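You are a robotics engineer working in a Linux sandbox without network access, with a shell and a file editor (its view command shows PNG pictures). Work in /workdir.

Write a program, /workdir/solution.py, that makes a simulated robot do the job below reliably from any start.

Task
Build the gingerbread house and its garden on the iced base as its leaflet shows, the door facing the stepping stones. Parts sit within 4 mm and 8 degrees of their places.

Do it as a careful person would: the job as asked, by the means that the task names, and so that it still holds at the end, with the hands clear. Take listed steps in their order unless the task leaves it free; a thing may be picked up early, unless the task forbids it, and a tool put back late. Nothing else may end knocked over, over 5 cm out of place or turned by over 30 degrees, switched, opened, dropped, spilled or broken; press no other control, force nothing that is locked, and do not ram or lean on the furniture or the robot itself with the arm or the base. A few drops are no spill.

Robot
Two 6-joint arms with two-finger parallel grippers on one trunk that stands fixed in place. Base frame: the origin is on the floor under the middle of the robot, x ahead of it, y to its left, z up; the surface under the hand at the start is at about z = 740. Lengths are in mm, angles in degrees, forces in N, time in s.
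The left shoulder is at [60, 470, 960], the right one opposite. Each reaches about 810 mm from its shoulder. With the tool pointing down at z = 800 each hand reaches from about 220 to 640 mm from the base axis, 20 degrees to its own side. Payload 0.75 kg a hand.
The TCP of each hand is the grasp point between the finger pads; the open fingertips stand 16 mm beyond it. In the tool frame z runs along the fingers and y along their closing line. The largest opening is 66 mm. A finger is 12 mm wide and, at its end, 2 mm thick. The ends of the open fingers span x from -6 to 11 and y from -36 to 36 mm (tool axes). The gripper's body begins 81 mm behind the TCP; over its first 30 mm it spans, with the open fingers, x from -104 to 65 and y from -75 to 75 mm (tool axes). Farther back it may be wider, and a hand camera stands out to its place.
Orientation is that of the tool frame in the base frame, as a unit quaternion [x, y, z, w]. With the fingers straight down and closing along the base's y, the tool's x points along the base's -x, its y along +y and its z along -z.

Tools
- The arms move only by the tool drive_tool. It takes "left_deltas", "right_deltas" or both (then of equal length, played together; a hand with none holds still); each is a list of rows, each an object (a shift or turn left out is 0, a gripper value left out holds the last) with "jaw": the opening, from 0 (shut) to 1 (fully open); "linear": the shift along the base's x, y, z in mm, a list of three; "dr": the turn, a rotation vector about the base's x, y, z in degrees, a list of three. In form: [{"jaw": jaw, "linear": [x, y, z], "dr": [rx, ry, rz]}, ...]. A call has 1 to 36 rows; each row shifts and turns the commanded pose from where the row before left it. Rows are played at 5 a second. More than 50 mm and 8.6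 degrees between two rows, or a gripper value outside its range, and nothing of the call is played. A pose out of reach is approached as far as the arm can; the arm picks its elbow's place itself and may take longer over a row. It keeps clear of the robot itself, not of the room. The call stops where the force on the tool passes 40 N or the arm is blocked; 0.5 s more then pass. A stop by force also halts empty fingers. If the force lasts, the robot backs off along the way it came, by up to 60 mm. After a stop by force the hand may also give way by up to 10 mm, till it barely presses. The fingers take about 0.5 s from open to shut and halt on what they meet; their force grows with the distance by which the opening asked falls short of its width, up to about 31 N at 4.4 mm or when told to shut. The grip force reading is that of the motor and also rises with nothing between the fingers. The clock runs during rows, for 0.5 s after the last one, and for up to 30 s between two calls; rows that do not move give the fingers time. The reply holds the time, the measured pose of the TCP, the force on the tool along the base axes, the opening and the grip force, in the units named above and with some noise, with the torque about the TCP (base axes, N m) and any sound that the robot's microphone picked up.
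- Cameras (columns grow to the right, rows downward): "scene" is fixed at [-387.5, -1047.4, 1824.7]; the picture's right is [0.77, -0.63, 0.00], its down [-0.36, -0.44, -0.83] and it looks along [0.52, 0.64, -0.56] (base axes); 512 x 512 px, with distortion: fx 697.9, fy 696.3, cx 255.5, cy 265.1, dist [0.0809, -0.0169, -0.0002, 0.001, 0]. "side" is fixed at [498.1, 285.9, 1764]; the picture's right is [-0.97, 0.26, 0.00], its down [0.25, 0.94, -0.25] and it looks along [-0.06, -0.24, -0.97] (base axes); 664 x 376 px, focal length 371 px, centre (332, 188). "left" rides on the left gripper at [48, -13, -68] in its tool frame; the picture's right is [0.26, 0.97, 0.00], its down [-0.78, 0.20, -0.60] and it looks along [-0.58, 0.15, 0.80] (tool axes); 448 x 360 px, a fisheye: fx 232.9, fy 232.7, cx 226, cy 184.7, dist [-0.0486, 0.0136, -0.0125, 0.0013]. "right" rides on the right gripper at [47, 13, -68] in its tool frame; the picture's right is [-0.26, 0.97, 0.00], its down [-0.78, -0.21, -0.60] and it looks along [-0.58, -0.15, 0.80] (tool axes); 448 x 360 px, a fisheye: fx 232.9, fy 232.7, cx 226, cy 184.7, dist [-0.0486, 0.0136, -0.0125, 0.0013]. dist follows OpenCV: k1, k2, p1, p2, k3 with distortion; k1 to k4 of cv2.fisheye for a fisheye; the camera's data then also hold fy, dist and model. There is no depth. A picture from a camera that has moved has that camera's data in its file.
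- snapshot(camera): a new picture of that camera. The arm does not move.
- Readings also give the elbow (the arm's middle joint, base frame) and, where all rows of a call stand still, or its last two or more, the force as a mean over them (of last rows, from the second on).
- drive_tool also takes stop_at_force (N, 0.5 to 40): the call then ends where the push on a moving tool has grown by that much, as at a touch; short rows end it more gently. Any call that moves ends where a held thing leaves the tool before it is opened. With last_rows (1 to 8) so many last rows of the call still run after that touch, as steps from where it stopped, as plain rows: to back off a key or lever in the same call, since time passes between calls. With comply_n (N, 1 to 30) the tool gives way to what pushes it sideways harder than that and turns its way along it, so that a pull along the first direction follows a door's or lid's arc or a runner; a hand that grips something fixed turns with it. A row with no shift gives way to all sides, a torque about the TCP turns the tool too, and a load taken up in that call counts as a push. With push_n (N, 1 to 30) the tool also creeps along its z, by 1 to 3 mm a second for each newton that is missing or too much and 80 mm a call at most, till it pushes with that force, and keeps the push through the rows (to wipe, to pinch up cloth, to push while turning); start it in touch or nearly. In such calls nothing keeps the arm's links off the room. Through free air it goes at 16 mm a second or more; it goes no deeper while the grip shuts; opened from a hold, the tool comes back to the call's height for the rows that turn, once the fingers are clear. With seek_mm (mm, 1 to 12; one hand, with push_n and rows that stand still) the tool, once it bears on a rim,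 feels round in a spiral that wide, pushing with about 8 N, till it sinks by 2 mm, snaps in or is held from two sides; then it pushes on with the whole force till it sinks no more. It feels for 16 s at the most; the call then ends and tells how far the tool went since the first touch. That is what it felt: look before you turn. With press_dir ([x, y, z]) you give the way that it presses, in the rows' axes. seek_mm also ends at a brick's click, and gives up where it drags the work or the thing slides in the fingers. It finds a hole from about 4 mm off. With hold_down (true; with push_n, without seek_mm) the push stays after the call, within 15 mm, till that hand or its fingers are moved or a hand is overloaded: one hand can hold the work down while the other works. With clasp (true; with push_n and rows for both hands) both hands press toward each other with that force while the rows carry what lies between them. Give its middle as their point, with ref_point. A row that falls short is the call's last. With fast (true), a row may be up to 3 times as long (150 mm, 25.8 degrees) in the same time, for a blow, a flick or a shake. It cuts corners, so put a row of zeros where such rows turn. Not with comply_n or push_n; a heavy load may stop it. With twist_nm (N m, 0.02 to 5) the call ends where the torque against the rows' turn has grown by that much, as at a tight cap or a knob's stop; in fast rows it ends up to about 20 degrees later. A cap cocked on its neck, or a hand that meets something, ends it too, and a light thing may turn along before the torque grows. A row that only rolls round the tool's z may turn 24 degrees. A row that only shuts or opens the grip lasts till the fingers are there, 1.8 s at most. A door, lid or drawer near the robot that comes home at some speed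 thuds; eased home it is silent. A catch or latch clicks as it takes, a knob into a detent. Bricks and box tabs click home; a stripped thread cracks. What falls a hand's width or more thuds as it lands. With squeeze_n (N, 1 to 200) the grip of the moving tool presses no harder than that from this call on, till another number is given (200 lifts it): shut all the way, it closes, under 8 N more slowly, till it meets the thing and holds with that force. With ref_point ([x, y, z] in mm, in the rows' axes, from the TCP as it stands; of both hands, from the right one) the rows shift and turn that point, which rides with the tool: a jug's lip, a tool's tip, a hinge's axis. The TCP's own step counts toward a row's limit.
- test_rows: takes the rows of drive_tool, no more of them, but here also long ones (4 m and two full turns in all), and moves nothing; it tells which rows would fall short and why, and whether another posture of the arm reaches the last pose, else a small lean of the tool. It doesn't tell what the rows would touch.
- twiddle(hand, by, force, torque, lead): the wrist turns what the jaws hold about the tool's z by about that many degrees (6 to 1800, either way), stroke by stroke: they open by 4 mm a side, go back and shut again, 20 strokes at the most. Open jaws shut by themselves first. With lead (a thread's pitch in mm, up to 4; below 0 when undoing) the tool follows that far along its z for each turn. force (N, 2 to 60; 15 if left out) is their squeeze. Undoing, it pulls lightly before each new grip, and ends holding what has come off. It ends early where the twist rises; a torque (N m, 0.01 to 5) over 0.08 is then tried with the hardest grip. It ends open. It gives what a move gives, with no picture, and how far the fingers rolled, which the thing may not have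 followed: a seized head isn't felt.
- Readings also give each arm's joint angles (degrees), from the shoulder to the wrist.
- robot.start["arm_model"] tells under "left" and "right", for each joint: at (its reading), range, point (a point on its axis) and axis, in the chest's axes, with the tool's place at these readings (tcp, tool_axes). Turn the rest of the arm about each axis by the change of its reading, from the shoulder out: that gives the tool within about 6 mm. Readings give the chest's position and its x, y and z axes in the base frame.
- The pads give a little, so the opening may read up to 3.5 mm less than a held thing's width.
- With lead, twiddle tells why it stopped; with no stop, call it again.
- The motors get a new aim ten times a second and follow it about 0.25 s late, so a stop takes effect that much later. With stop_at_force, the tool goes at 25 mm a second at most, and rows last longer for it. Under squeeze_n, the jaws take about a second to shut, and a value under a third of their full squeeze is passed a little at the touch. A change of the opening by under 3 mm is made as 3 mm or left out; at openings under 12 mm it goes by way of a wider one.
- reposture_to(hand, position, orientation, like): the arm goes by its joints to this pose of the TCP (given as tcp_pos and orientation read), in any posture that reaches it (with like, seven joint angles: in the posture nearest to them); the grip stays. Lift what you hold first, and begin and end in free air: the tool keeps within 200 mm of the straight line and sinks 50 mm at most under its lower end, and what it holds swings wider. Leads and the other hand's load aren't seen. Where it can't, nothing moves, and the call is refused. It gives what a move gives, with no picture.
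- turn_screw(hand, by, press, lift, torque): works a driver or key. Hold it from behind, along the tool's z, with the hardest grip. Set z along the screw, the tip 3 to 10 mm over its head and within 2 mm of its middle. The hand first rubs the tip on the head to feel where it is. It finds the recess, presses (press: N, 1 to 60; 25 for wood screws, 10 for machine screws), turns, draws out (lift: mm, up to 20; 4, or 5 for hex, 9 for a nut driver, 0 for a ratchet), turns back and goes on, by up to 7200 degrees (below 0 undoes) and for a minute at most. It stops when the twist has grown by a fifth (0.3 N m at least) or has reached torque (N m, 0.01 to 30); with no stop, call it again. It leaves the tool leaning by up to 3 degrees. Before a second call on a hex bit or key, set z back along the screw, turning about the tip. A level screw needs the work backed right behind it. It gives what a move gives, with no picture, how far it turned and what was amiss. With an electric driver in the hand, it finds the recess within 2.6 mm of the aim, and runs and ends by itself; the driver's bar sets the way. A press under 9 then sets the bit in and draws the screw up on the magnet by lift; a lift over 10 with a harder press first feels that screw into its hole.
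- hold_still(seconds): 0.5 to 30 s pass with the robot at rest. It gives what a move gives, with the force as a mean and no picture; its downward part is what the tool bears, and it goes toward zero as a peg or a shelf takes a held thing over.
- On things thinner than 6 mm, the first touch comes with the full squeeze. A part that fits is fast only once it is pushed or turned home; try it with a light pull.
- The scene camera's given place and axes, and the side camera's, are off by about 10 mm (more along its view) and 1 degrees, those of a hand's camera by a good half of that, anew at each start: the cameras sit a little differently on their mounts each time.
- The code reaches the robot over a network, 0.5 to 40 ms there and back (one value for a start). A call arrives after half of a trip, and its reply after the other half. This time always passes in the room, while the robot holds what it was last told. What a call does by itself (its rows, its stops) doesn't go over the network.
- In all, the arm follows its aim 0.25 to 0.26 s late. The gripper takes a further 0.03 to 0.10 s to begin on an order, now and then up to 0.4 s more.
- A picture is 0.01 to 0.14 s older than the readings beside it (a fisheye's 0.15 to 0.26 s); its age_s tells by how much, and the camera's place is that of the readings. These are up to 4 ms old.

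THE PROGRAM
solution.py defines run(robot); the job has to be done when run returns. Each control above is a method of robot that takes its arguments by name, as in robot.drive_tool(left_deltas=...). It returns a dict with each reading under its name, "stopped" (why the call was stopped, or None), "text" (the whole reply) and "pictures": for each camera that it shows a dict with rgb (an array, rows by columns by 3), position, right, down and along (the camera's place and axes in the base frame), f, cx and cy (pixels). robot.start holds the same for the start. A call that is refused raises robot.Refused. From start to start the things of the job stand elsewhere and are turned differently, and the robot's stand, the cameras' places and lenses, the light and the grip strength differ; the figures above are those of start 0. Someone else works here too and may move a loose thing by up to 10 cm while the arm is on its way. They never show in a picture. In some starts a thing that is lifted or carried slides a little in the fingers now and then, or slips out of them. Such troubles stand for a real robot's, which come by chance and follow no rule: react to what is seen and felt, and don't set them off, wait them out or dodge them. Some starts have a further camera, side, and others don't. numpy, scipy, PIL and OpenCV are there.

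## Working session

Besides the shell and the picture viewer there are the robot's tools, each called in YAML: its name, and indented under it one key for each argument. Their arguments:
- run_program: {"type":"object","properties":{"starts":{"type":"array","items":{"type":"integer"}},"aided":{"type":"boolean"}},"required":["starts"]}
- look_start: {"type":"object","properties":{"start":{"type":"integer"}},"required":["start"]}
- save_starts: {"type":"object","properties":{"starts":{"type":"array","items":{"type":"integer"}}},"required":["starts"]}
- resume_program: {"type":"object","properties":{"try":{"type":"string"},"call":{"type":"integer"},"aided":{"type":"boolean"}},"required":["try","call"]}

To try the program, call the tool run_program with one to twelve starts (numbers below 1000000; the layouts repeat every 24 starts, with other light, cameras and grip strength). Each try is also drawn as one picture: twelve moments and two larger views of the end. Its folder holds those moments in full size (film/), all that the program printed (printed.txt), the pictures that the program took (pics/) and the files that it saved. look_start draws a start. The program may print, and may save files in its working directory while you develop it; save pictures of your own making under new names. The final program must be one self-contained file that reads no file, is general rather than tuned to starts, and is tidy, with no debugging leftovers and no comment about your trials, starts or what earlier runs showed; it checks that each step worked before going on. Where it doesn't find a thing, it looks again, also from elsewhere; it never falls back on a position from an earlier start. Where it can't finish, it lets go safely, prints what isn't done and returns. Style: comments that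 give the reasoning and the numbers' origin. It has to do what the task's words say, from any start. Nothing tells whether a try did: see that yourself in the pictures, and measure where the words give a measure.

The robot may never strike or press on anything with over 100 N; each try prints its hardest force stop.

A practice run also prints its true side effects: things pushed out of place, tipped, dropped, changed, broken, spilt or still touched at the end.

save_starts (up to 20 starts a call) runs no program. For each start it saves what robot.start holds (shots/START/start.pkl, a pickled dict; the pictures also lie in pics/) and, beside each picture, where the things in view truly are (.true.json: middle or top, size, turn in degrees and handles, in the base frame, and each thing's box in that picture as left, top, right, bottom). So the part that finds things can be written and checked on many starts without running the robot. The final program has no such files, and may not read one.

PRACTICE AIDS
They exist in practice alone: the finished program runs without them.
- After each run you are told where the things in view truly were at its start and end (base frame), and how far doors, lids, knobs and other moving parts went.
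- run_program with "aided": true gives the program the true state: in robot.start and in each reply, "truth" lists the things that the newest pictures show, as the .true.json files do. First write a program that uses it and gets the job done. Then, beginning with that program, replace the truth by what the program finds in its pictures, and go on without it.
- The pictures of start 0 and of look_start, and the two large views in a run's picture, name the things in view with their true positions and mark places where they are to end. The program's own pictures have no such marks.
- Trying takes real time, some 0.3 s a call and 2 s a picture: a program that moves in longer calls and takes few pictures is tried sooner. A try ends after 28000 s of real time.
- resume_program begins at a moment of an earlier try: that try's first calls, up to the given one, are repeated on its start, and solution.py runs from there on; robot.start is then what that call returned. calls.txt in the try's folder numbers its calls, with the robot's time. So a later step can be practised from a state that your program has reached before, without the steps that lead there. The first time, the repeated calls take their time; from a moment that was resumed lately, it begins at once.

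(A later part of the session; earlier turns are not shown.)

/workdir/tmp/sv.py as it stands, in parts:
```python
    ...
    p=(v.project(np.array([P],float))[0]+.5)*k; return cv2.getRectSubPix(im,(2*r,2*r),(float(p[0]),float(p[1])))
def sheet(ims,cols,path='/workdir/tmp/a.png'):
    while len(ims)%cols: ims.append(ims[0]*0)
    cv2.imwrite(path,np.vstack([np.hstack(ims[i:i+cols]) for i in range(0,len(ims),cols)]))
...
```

View /workdir/runs/044_start190/film.png

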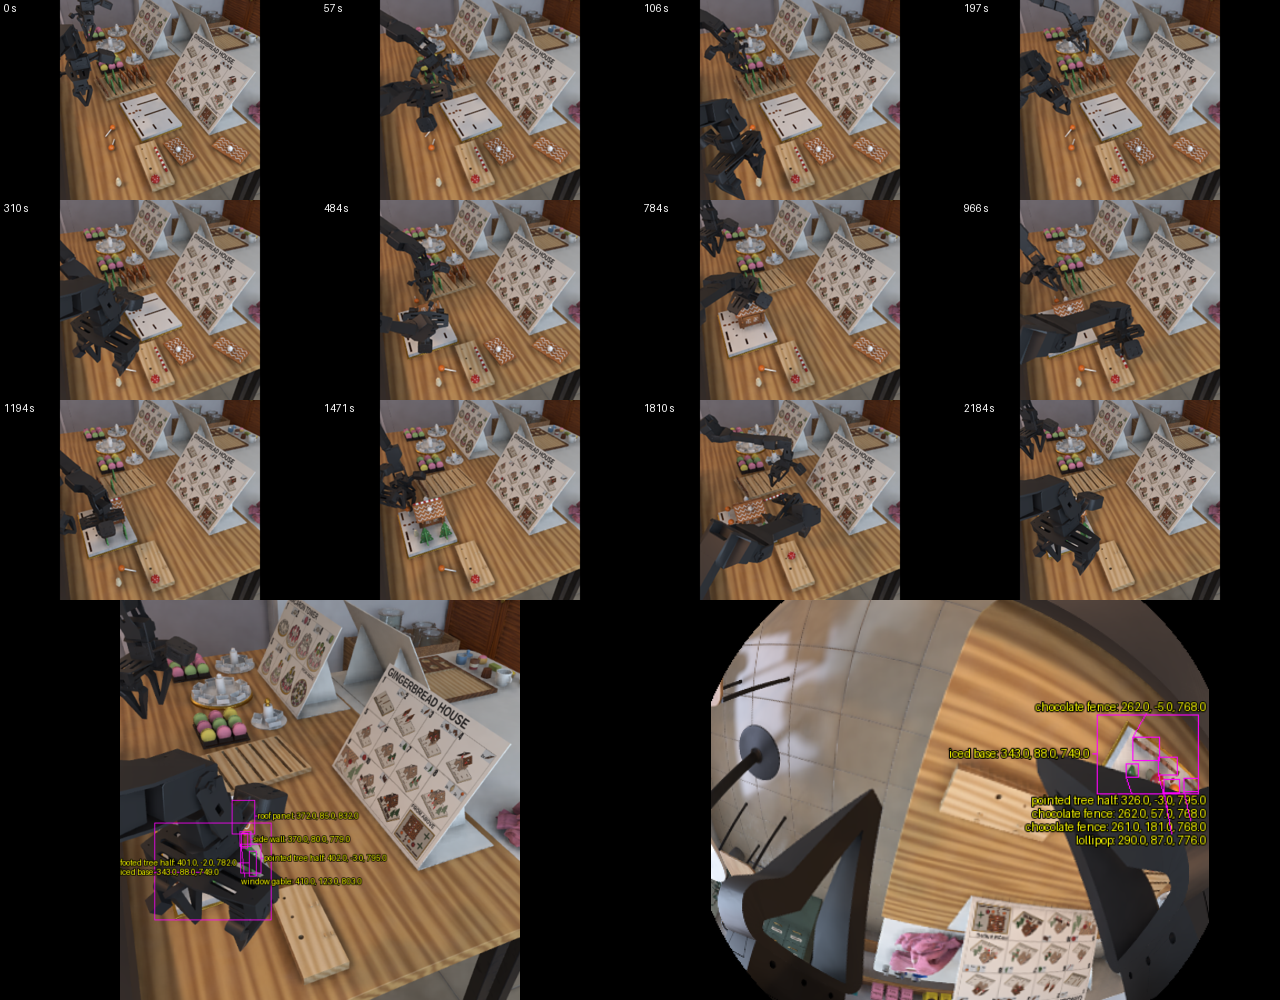

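```bash
cd /workdir; cat src/m_build.py
```

```text
 CAL.pkl world is shifted (-4,-3,-.6) from truth (gauge), otherwise the constant-offset model holds globally.
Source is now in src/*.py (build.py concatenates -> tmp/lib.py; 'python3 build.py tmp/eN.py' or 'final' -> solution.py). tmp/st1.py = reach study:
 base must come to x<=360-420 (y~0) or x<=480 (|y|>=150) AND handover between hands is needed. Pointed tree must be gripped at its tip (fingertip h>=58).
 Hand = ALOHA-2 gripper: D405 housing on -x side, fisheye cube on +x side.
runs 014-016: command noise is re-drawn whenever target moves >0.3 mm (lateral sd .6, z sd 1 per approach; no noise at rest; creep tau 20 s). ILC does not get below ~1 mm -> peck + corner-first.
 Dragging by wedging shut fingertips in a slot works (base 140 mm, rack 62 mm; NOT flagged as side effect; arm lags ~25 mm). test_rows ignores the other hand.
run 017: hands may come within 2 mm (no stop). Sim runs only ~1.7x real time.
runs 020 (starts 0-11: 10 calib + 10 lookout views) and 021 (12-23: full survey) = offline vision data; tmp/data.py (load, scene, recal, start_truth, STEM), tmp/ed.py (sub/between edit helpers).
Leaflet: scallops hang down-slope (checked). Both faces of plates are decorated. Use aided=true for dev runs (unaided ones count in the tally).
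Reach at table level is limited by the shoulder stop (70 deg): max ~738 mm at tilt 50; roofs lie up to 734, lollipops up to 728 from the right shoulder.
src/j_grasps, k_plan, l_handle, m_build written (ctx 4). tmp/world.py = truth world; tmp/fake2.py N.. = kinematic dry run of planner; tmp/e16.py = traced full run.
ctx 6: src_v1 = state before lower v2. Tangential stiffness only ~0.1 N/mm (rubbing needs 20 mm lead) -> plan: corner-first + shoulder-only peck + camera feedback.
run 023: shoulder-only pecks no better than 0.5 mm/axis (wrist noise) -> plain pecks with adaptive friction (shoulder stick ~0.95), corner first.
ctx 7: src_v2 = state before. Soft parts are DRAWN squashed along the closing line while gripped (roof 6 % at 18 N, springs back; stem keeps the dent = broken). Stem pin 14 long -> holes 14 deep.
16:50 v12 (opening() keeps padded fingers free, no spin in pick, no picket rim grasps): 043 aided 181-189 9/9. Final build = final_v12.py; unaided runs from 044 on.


# ---------------------------------------------------------------------------------------------
# The job
# ---------------------------------------------------------------------------------------------

def hung(kind, seat):
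    """The poses of a plate that has one end of its foot in the slot and the other on its rim."""
    if kind not in FOOT:
        return []
    ends, tilt = np.array([-1, 1]), np.degrees(np.arcsin(SLOT_DEPTH / 2 / FOOT[kind]))
    return seat @ shift(ends * (FOOT[kind] - 2)) @ turn(1, ends * tilt) @ shift(-ends * FOOT[kind])


def sits(thing, seat, within=3.2):
    """Whether a part is as near its place as the task asks, 4 mm and 8 degrees.

    What is to take another part must stand more upright than that. A lollipop leans as far as its
    hole lets it, so it is its height that tells; the candy stick's height is set by its groove.
    """
    pose = at_rest(thing.kind, seat)
    weights = {'lollipop': [0.5, 0.5, 1], 'candy stick': [1, 1, 0.5]}.get(thing.kind, 1)
    off = (thing.centre - apply(pose, thing.middle)) * weights
    angle = misfit(thing, pose)[1]
    return norm(off) < within and angle < (4 if thing.kind in ('wall', 'footed tree') else 8)


def on_ridge(thing, seat):
    """Whether this is the candy stick, and it lies anywhere along the groove between the roofs."""
    local = inverse(at_rest(thing.kind, seat)) @ thing.pose
    return thing.kind in FALL and norm(local[:2, 3]) < 5 and abs(local[2, 2]) > 0.98


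class Builder(Handler):
    def __init__(self, robot):
        super().__init__(robot)
        self.rack_place = None   # where the rack stood at first
        self.arranged = False    # base and rack stand within reach
        self.doubtful = False    # something may have moved unseen
        # Odd pictures can also leave a fit or a plan with nothing to work on.
        self.mishaps = (Trouble, robot.Refused, ValueError, LookupError, cv2.error)

    def go_home(self):
        for arm in sorted(self.arms, key=lambda arm: -abs(arm.pose[1, 3])):
            with contextlib.suppress(Trouble):
                self.send_home(arm)

    def prepare(self):
        self.go_home()
        self.calibrate(4)
        self.survey()
        self.rack_place, self.doubtful = Thing('rack', self.rack.pose), bool(self.missing)

    def write_off(self):
        self.missing += [thing.kind for thing in self.things if thing.lost]
        self.things = [thing for thing in self.things if not thing.lost]

    def take_stock(self):
        """After a mishap: look the table over, follow the holders, and find what is lost."""
        self.write_off()
        self.go_home()
        self.floor = TABLE + 125
        try:
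            views = self.overview()
            for holder in [thing for thing in self.things if thing.kind in HOLDERS]:
                self.follow(holder, views)
        finally:
            self.floor = TABLE
        self.review()
        self.write_off()
        if set(self.missing) & set(PLATES):
            with contextlib.suppress(Trouble):
                views += self.rack_views(self.rack.pose)
        self.find_missing(views)
        for kind, seat in self.todo():   # a part may have slipped right into its place
            if not any(kind in BEARS.get(other, ()) for other, _ in self.todo()):
                for thing, like in itertools.product(self.loose(kind), seat @ SYMMETRY[kind]):
                    if sits(thing, self.base.pose @ like):
                        thing.seat = like
        self.doubtful = False

    def follow(self, holder, views):
        """If a holder has been moved, find it; what it carries has gone along."""
        fit = self.fit(holder.kind, holder.pose, views, [holder])
        group = [holder, *self.riders(holder)]

        def backing(fit):
            carry = fit.pose[None] @ inverse(holder.pose)
            return sum(agreements(thing.kind, carry @ thing.pose, views, 2)[0] for thing in group)

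        if fit.match < 0.5:
            guesses = sweep(holder.kind, flat(0, 0, 0), views,
                            [thing for thing in self.things if thing not in group],
                            allowed=lambda ground: norm(ground - holder.centre) < 130)
            slips = (-41, 0, 41) if holder is self.rack else (0,)   # one slot looks like the next
            guesses = [guess @ turn(2, 180 * (guess[:3, 0] @ holder.pose[:3, 0] < 0)) @ shift(x)
                       for guess in guesses for x in slips]
            fits = [self.fit(holder.kind, guess, views, group) for guess in guesses]
            fit = max([fit] + [each for each in fits if each.match > 0.5], key=backing)
        if norm(fit.thing.centre - holder.centre) > 4 and fit.match > 0.3:
            self.shift_holder(holder, flat(*fit.pose[:2, 3], yaw_of(fit.pose), holder.pose[2, 3]))
            self.arranged = False

    def inspect(self, thing):
        """A close look at a part, to bring its pose up to date."""
        fit = self.examine(thing, 0.55)
        if fit.match < (0.4 if upright(thing.kind, thing.pose) else 0.47):
            thing.lost = True
            raise Trouble(f'the {thing.kind} is no longer where it was')
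        thing.pose = fit.pose

    def take(self, things, seat_costs=None):
        """Pick up the handiest of these parts; returns the arm that holds it."""
        seat_costs = seat_costs or dict.fromkeys(self.arms, LAYING[things[0].kind])
        plan, doubted = self.plan_pick(things, seat_costs), None
        thing = plan[0] if plan else things[0]
        self.arranged &= bool(plan)
        for _ in range(3):
            self.inspect(thing)
            # Pictures tell height least well; if put too low, a part leaves the fingers no room.
            for _ in range(3):
                plan = self.plan_pick([thing], seat_costs)
                if plan:
                    break
                thing.pose = raised(thing.pose, 1.2)
            if not plan:
                break
            if self.pick(*plan, trust=doubted is not None and misfit(thing, doubted)[0] < 3):
                return plan[1]
            doubted = thing.pose
        self.arranged, thing.cramped = False, thing not in self.riders(self.base)
        raise Trouble(f'no {thing.kind} can be reached')

    def arrange(self):
        """The arms are too short for the kit as it is laid out: draw rack and base nearer."""
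        self.arranged = self.setbacks > 2   # if this keeps failing, make do as things stand
        for holder, costs in ((self.rack, self.rack_costs), (self.base, self.base_costs)):
            for _ in range(8):
                step = self.plan_site(holder, costs(), [self.rack_place] * (holder is self.base))
                if not norm(step):
                    break
                self.haul(holder, step)
        self.arranged = True

    def haul(self, holder, step):
        """Shift a holder by a step; but if a loose part lies in its way, only move that aside."""
        others = [thing for thing in self.neighbours(holder) if thing.kind in RESTS]
        hits = self.in_the_way(holder, step, others)
        if hits:
            lane = swept(holder, 1.15 * step)
            arm = self.take(hits[:1], self.clearing_costs(hits[0], lane))
            self.put_down(arm, self.plan_put_down(arm, lane=lane))
            self.inspect(hits[0])   # it may have rolled back
        else:
            self.drag(holder, step)
            self.find_holder(holder)

    def find_holder(self, holder):
        if holder is self.base:
            self.calibration.base_moved()
            self.calibrate(3)
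        else:
            views = [self.look(apply(holder.pose, [x, 0, 30]), distances=(220, 260, 300))
                     for x in (-60, 60)]
            self.shift_holder(holder, self.fit(holder.kind, holder.pose, views, [holder], 2).pose)

    def verify(self, thing, views):
        """See that a built-in part is at its seat, or else count it as loose again."""
        pose = self.base.pose @ thing.seat
        spots, fits = apply(pose, PART_BALLS[thing.kind][:, :3]), []
        borne = [other for other in self.built() if thing in self.bearers(other.kind, other.seat)]
        # Some room is left for the pictures' error, as long as the part is easily taken out again.
        within = 4.2 if borne else 3.2
        for side in (None, pose[:3, 1], -pose[:3, 1], pose[:3, 0]):
            if side is not None:
                with contextlib.suppress(Trouble):
                    views = views[-1:] + [self.look(spots, wish=from_side(side + Z), but=[thing])]
                    self.sight_base(views[-1:])
            pose = self.base.pose @ thing.seat
            for loose in (0.7, 2.5):
                rivals = [self.fit(thing.kind, guess, views, [thing], loose)
                          for guess in [at_rest(thing.kind, pose), *hung(thing.kind, pose)]]
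                fits.append(max(rivals, key=lambda fit: fit.match + 0.02 * (fit is rivals[0])))
                if fits[-1].match > 0.45 and sits(fits[-1].thing, pose, within):
                    return
        fits.append(self.refit(thing.kind, at_rest(thing.kind, pose), views, [thing]))
        fit = max(fits, key=lambda fit: fit.match)
        # But for a roof, what bears another part is held in place by it, and mostly hidden.
        if fit.count > 25 and (thing.kind == 'roof' or not borne):
            thing.pose, thing.lost = fit.pose, fit.match < 0.45
            for each in [thing, *borne]:
                each.seat = None
            print(f'The {thing.kind} is not at its place.')
            self.doubtful = True

    def review(self):
        """Verify all that is built, the latest first, in pictures from all round."""
        views = []
        for bearing in (45, 135, 225, 315) if self.built() else ():
            with contextlib.suppress(Trouble):
                way = self.base.pose[:3, :3] @ turn(2, bearing)[:3, 0]
                views.append(self.look(self.base.centre + 45 * way + 35 * Z,
                                       distances=(220, 260, 320), wish=from_side(way + Z)))
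        self.sight_base(views)
        for thing in self.built()[::-1]:
            if thing.seat is not None:
                self.verify(thing, views)

    def build_in(self, kind, seat):
        """One step toward getting a part to this seat."""
        arm = next((arm for arm in self.arms if arm.load), None)
        strays = sorted((thing for thing in self.riders(self.base) if thing.seat is None),
                        key=lambda thing: -thing.centre[2])
        if arm and arm.load.kind != kind:
            self.put_away(arm)
            return
        seat_costs = self.seat_costs(kind, seat)
        if arm and arm.faults < 2 and np.isfinite(self.plan_seating(arm, self.base.pose @ seat)[0]
                                                  + unseen(kind, arm.hold)):
            thing, views = arm.load, self.seat(arm, seat)
            if views:
                self.sight_base(views)
                self.verify(thing, views)
        elif arm and not able_arms(seat_costs):
            self.arranged = False
            self.put_away(arm)
        elif arm and (kind in PLATES or kind == 'cap' and arm.hold[2, 2] > 0):   # upside down
            self.hand_over(arm, seat_costs)
        elif arm:
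            self.put_down(arm, self.plan_put_down(arm, seat_costs))
        elif strays and strays[0].kind != kind:
            self.take(strays[:1])
        elif strays and on_ridge(strays[0], self.base.pose @ seat):
            self.slide(strays[0], seat)
            self.verify(strays[0], [])
        elif self.loose(kind):
            self.take(strays[:1] or self.loose(kind), seat_costs)
        else:
            raise Trouble(f'no {kind} can be found')

    def put_rack_back(self):
        for _ in range(3):
            step = (self.rack_place.centre - self.rack.centre) * [1, 1, 0]
            if norm(step) > 20:
                self.haul(self.rack, step)

    def step(self):
        """Do the next thing that needs doing; returns whether all is done."""
        if not self.rack_place:
            self.prepare()
        elif self.doubtful:
            self.take_stock()
        elif not self.todo():
            if self.setbacks < 4:
                self.put_rack_back()
            self.review()
            return not self.todo()
        elif not self.arranged and not any(arm.load for arm in self.arms):
            self.arrange()
        else:
            self.build_in(*self.todo()[0])
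        return False

    def work(self):
        """Go on till all is done, or till many steps in a row have built nothing in."""
        least = len(PARTS)
        while self.idle < 40:
            try:
                if self.step():
                    return
            except self.mishaps as trouble:
                print(f'Looking again: {trouble}.')
                self.doubtful, self.setbacks = True, self.setbacks + 1
            self.idle += 1
            if len(self.todo()) < least:
                least, self.idle, self.setbacks = len(self.todo()), 0, 0

    def wind_up(self):
        """Lay down what is still held, take the hands away, and say what is not done."""
        self.idle = self.setbacks = 0
        for _, arm in itertools.product(range(4), self.arms):
            with contextlib.suppress(*self.mishaps):
                if arm.load:
                    self.setbacks += 1
                    self.put_away(arm)
        with contextlib.suppress(*self.mishaps):
            if self.rack_place:
                self.put_rack_back()
        with contextlib.suppress(*self.mishaps):
            self.go_home()
        if self.todo():
            print('Not built in: ' + ', '.join(kind for kind, _ in self.todo()) + '.')
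        else:
            print('The house and its garden are built.')
        for arm in self.arms:
            if arm.load:
                print(f'The {arm.name} hand found no safe place for the {arm.load.kind}.')
        if self.rack_place and norm(self.rack_place.centre - self.rack.centre) > 50:
            print('The rack is not back at its place.')


def run(robot):
    builder = Builder(robot)
    builder.work()
    builder.wind_up()
```

```bash
cd /workdir; cat > tmp/ends.py <<'E'
"ends.py RUN starts... : the last hand pictures of each try"
import cv2,glob,sys,numpy as np,os
rows=[]
for s in sys.argv[3:]:
    fs=sorted([f for f in glob.glob('/workdir/runs/%s_start%s/pics/*.png'%(sys.argv[1],s)) if f.endswith(('left.png','right.png'))],key=lambda f:int(os.path.basename(f).split('_')[0]))
    idx=[int(k) for k in sys.argv[2].split(',')]
    ims=[]
    for k in idx:
        im=cv2.imread(fs[k]); cv2.putText(im,s+' '+os.path.basename(fs[k])[:-4],(5,15),0,.5,(0,255,255),1); ims.append(im)
    rows.append(np.hstack(ims))
cv2.imwrite('/workdir/tmp/a.png',np.vstack(rows))
E
python3 tmp/ends.py 044 -4,-3,-2,-1 190 191 194 195
```

```text
(no output)
```

View /workdir/tmp/a.png

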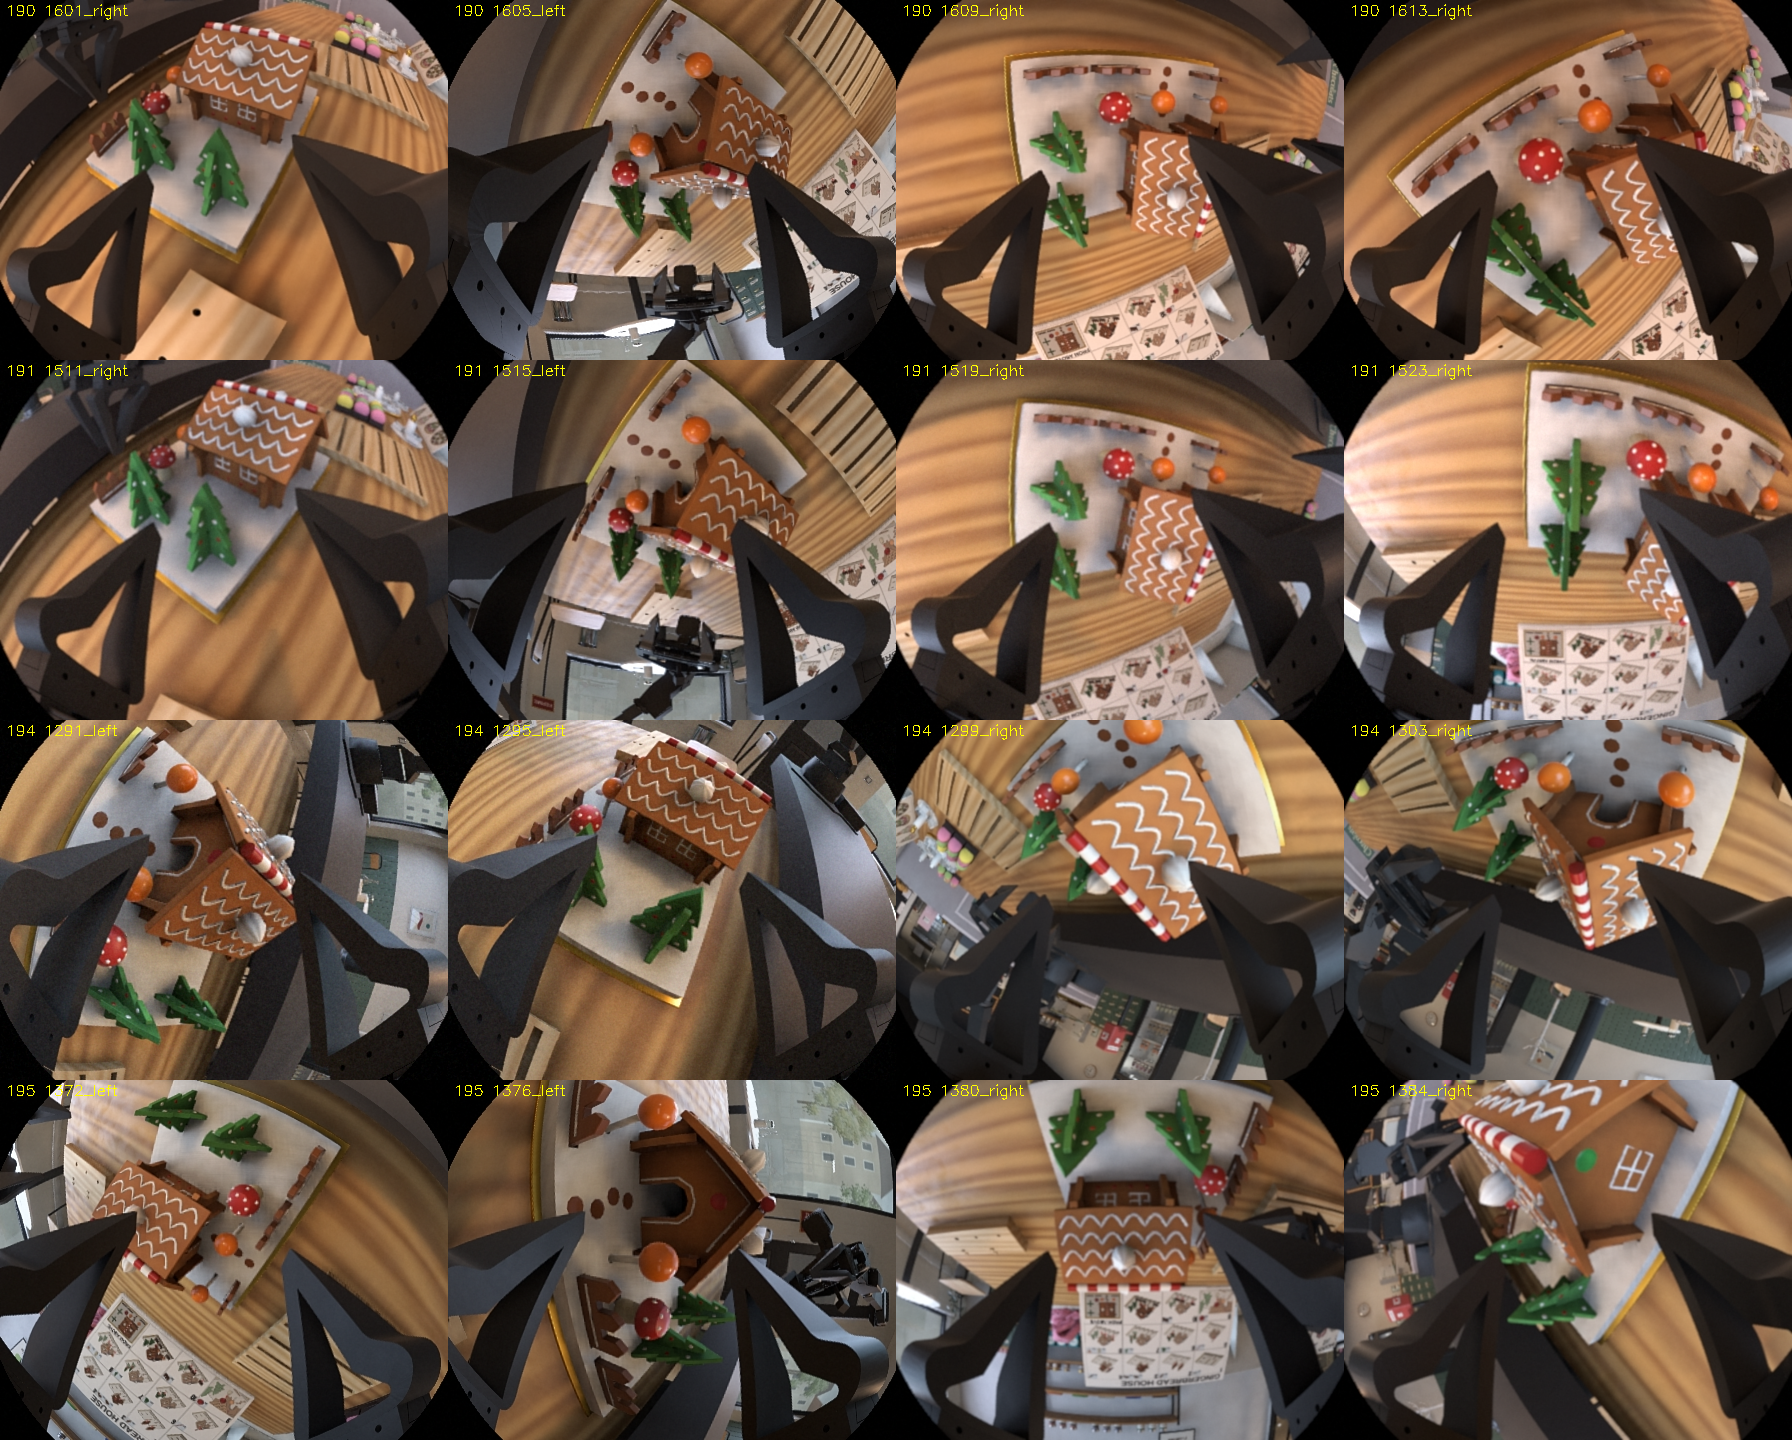

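```bash
cd /workdir; python3 tmp/ends.py 044 -4,-3,-2,-1 197 198 199 200; python3 -c "
import cv2
i=cv2.imread('tmp/a.png'); cv2.imwrite('tmp/a.png',cv2.resize(i,None,fx=.8,fy=.8,interpolation=cv2.INTER_AREA))"
```

```text
(no output)
```

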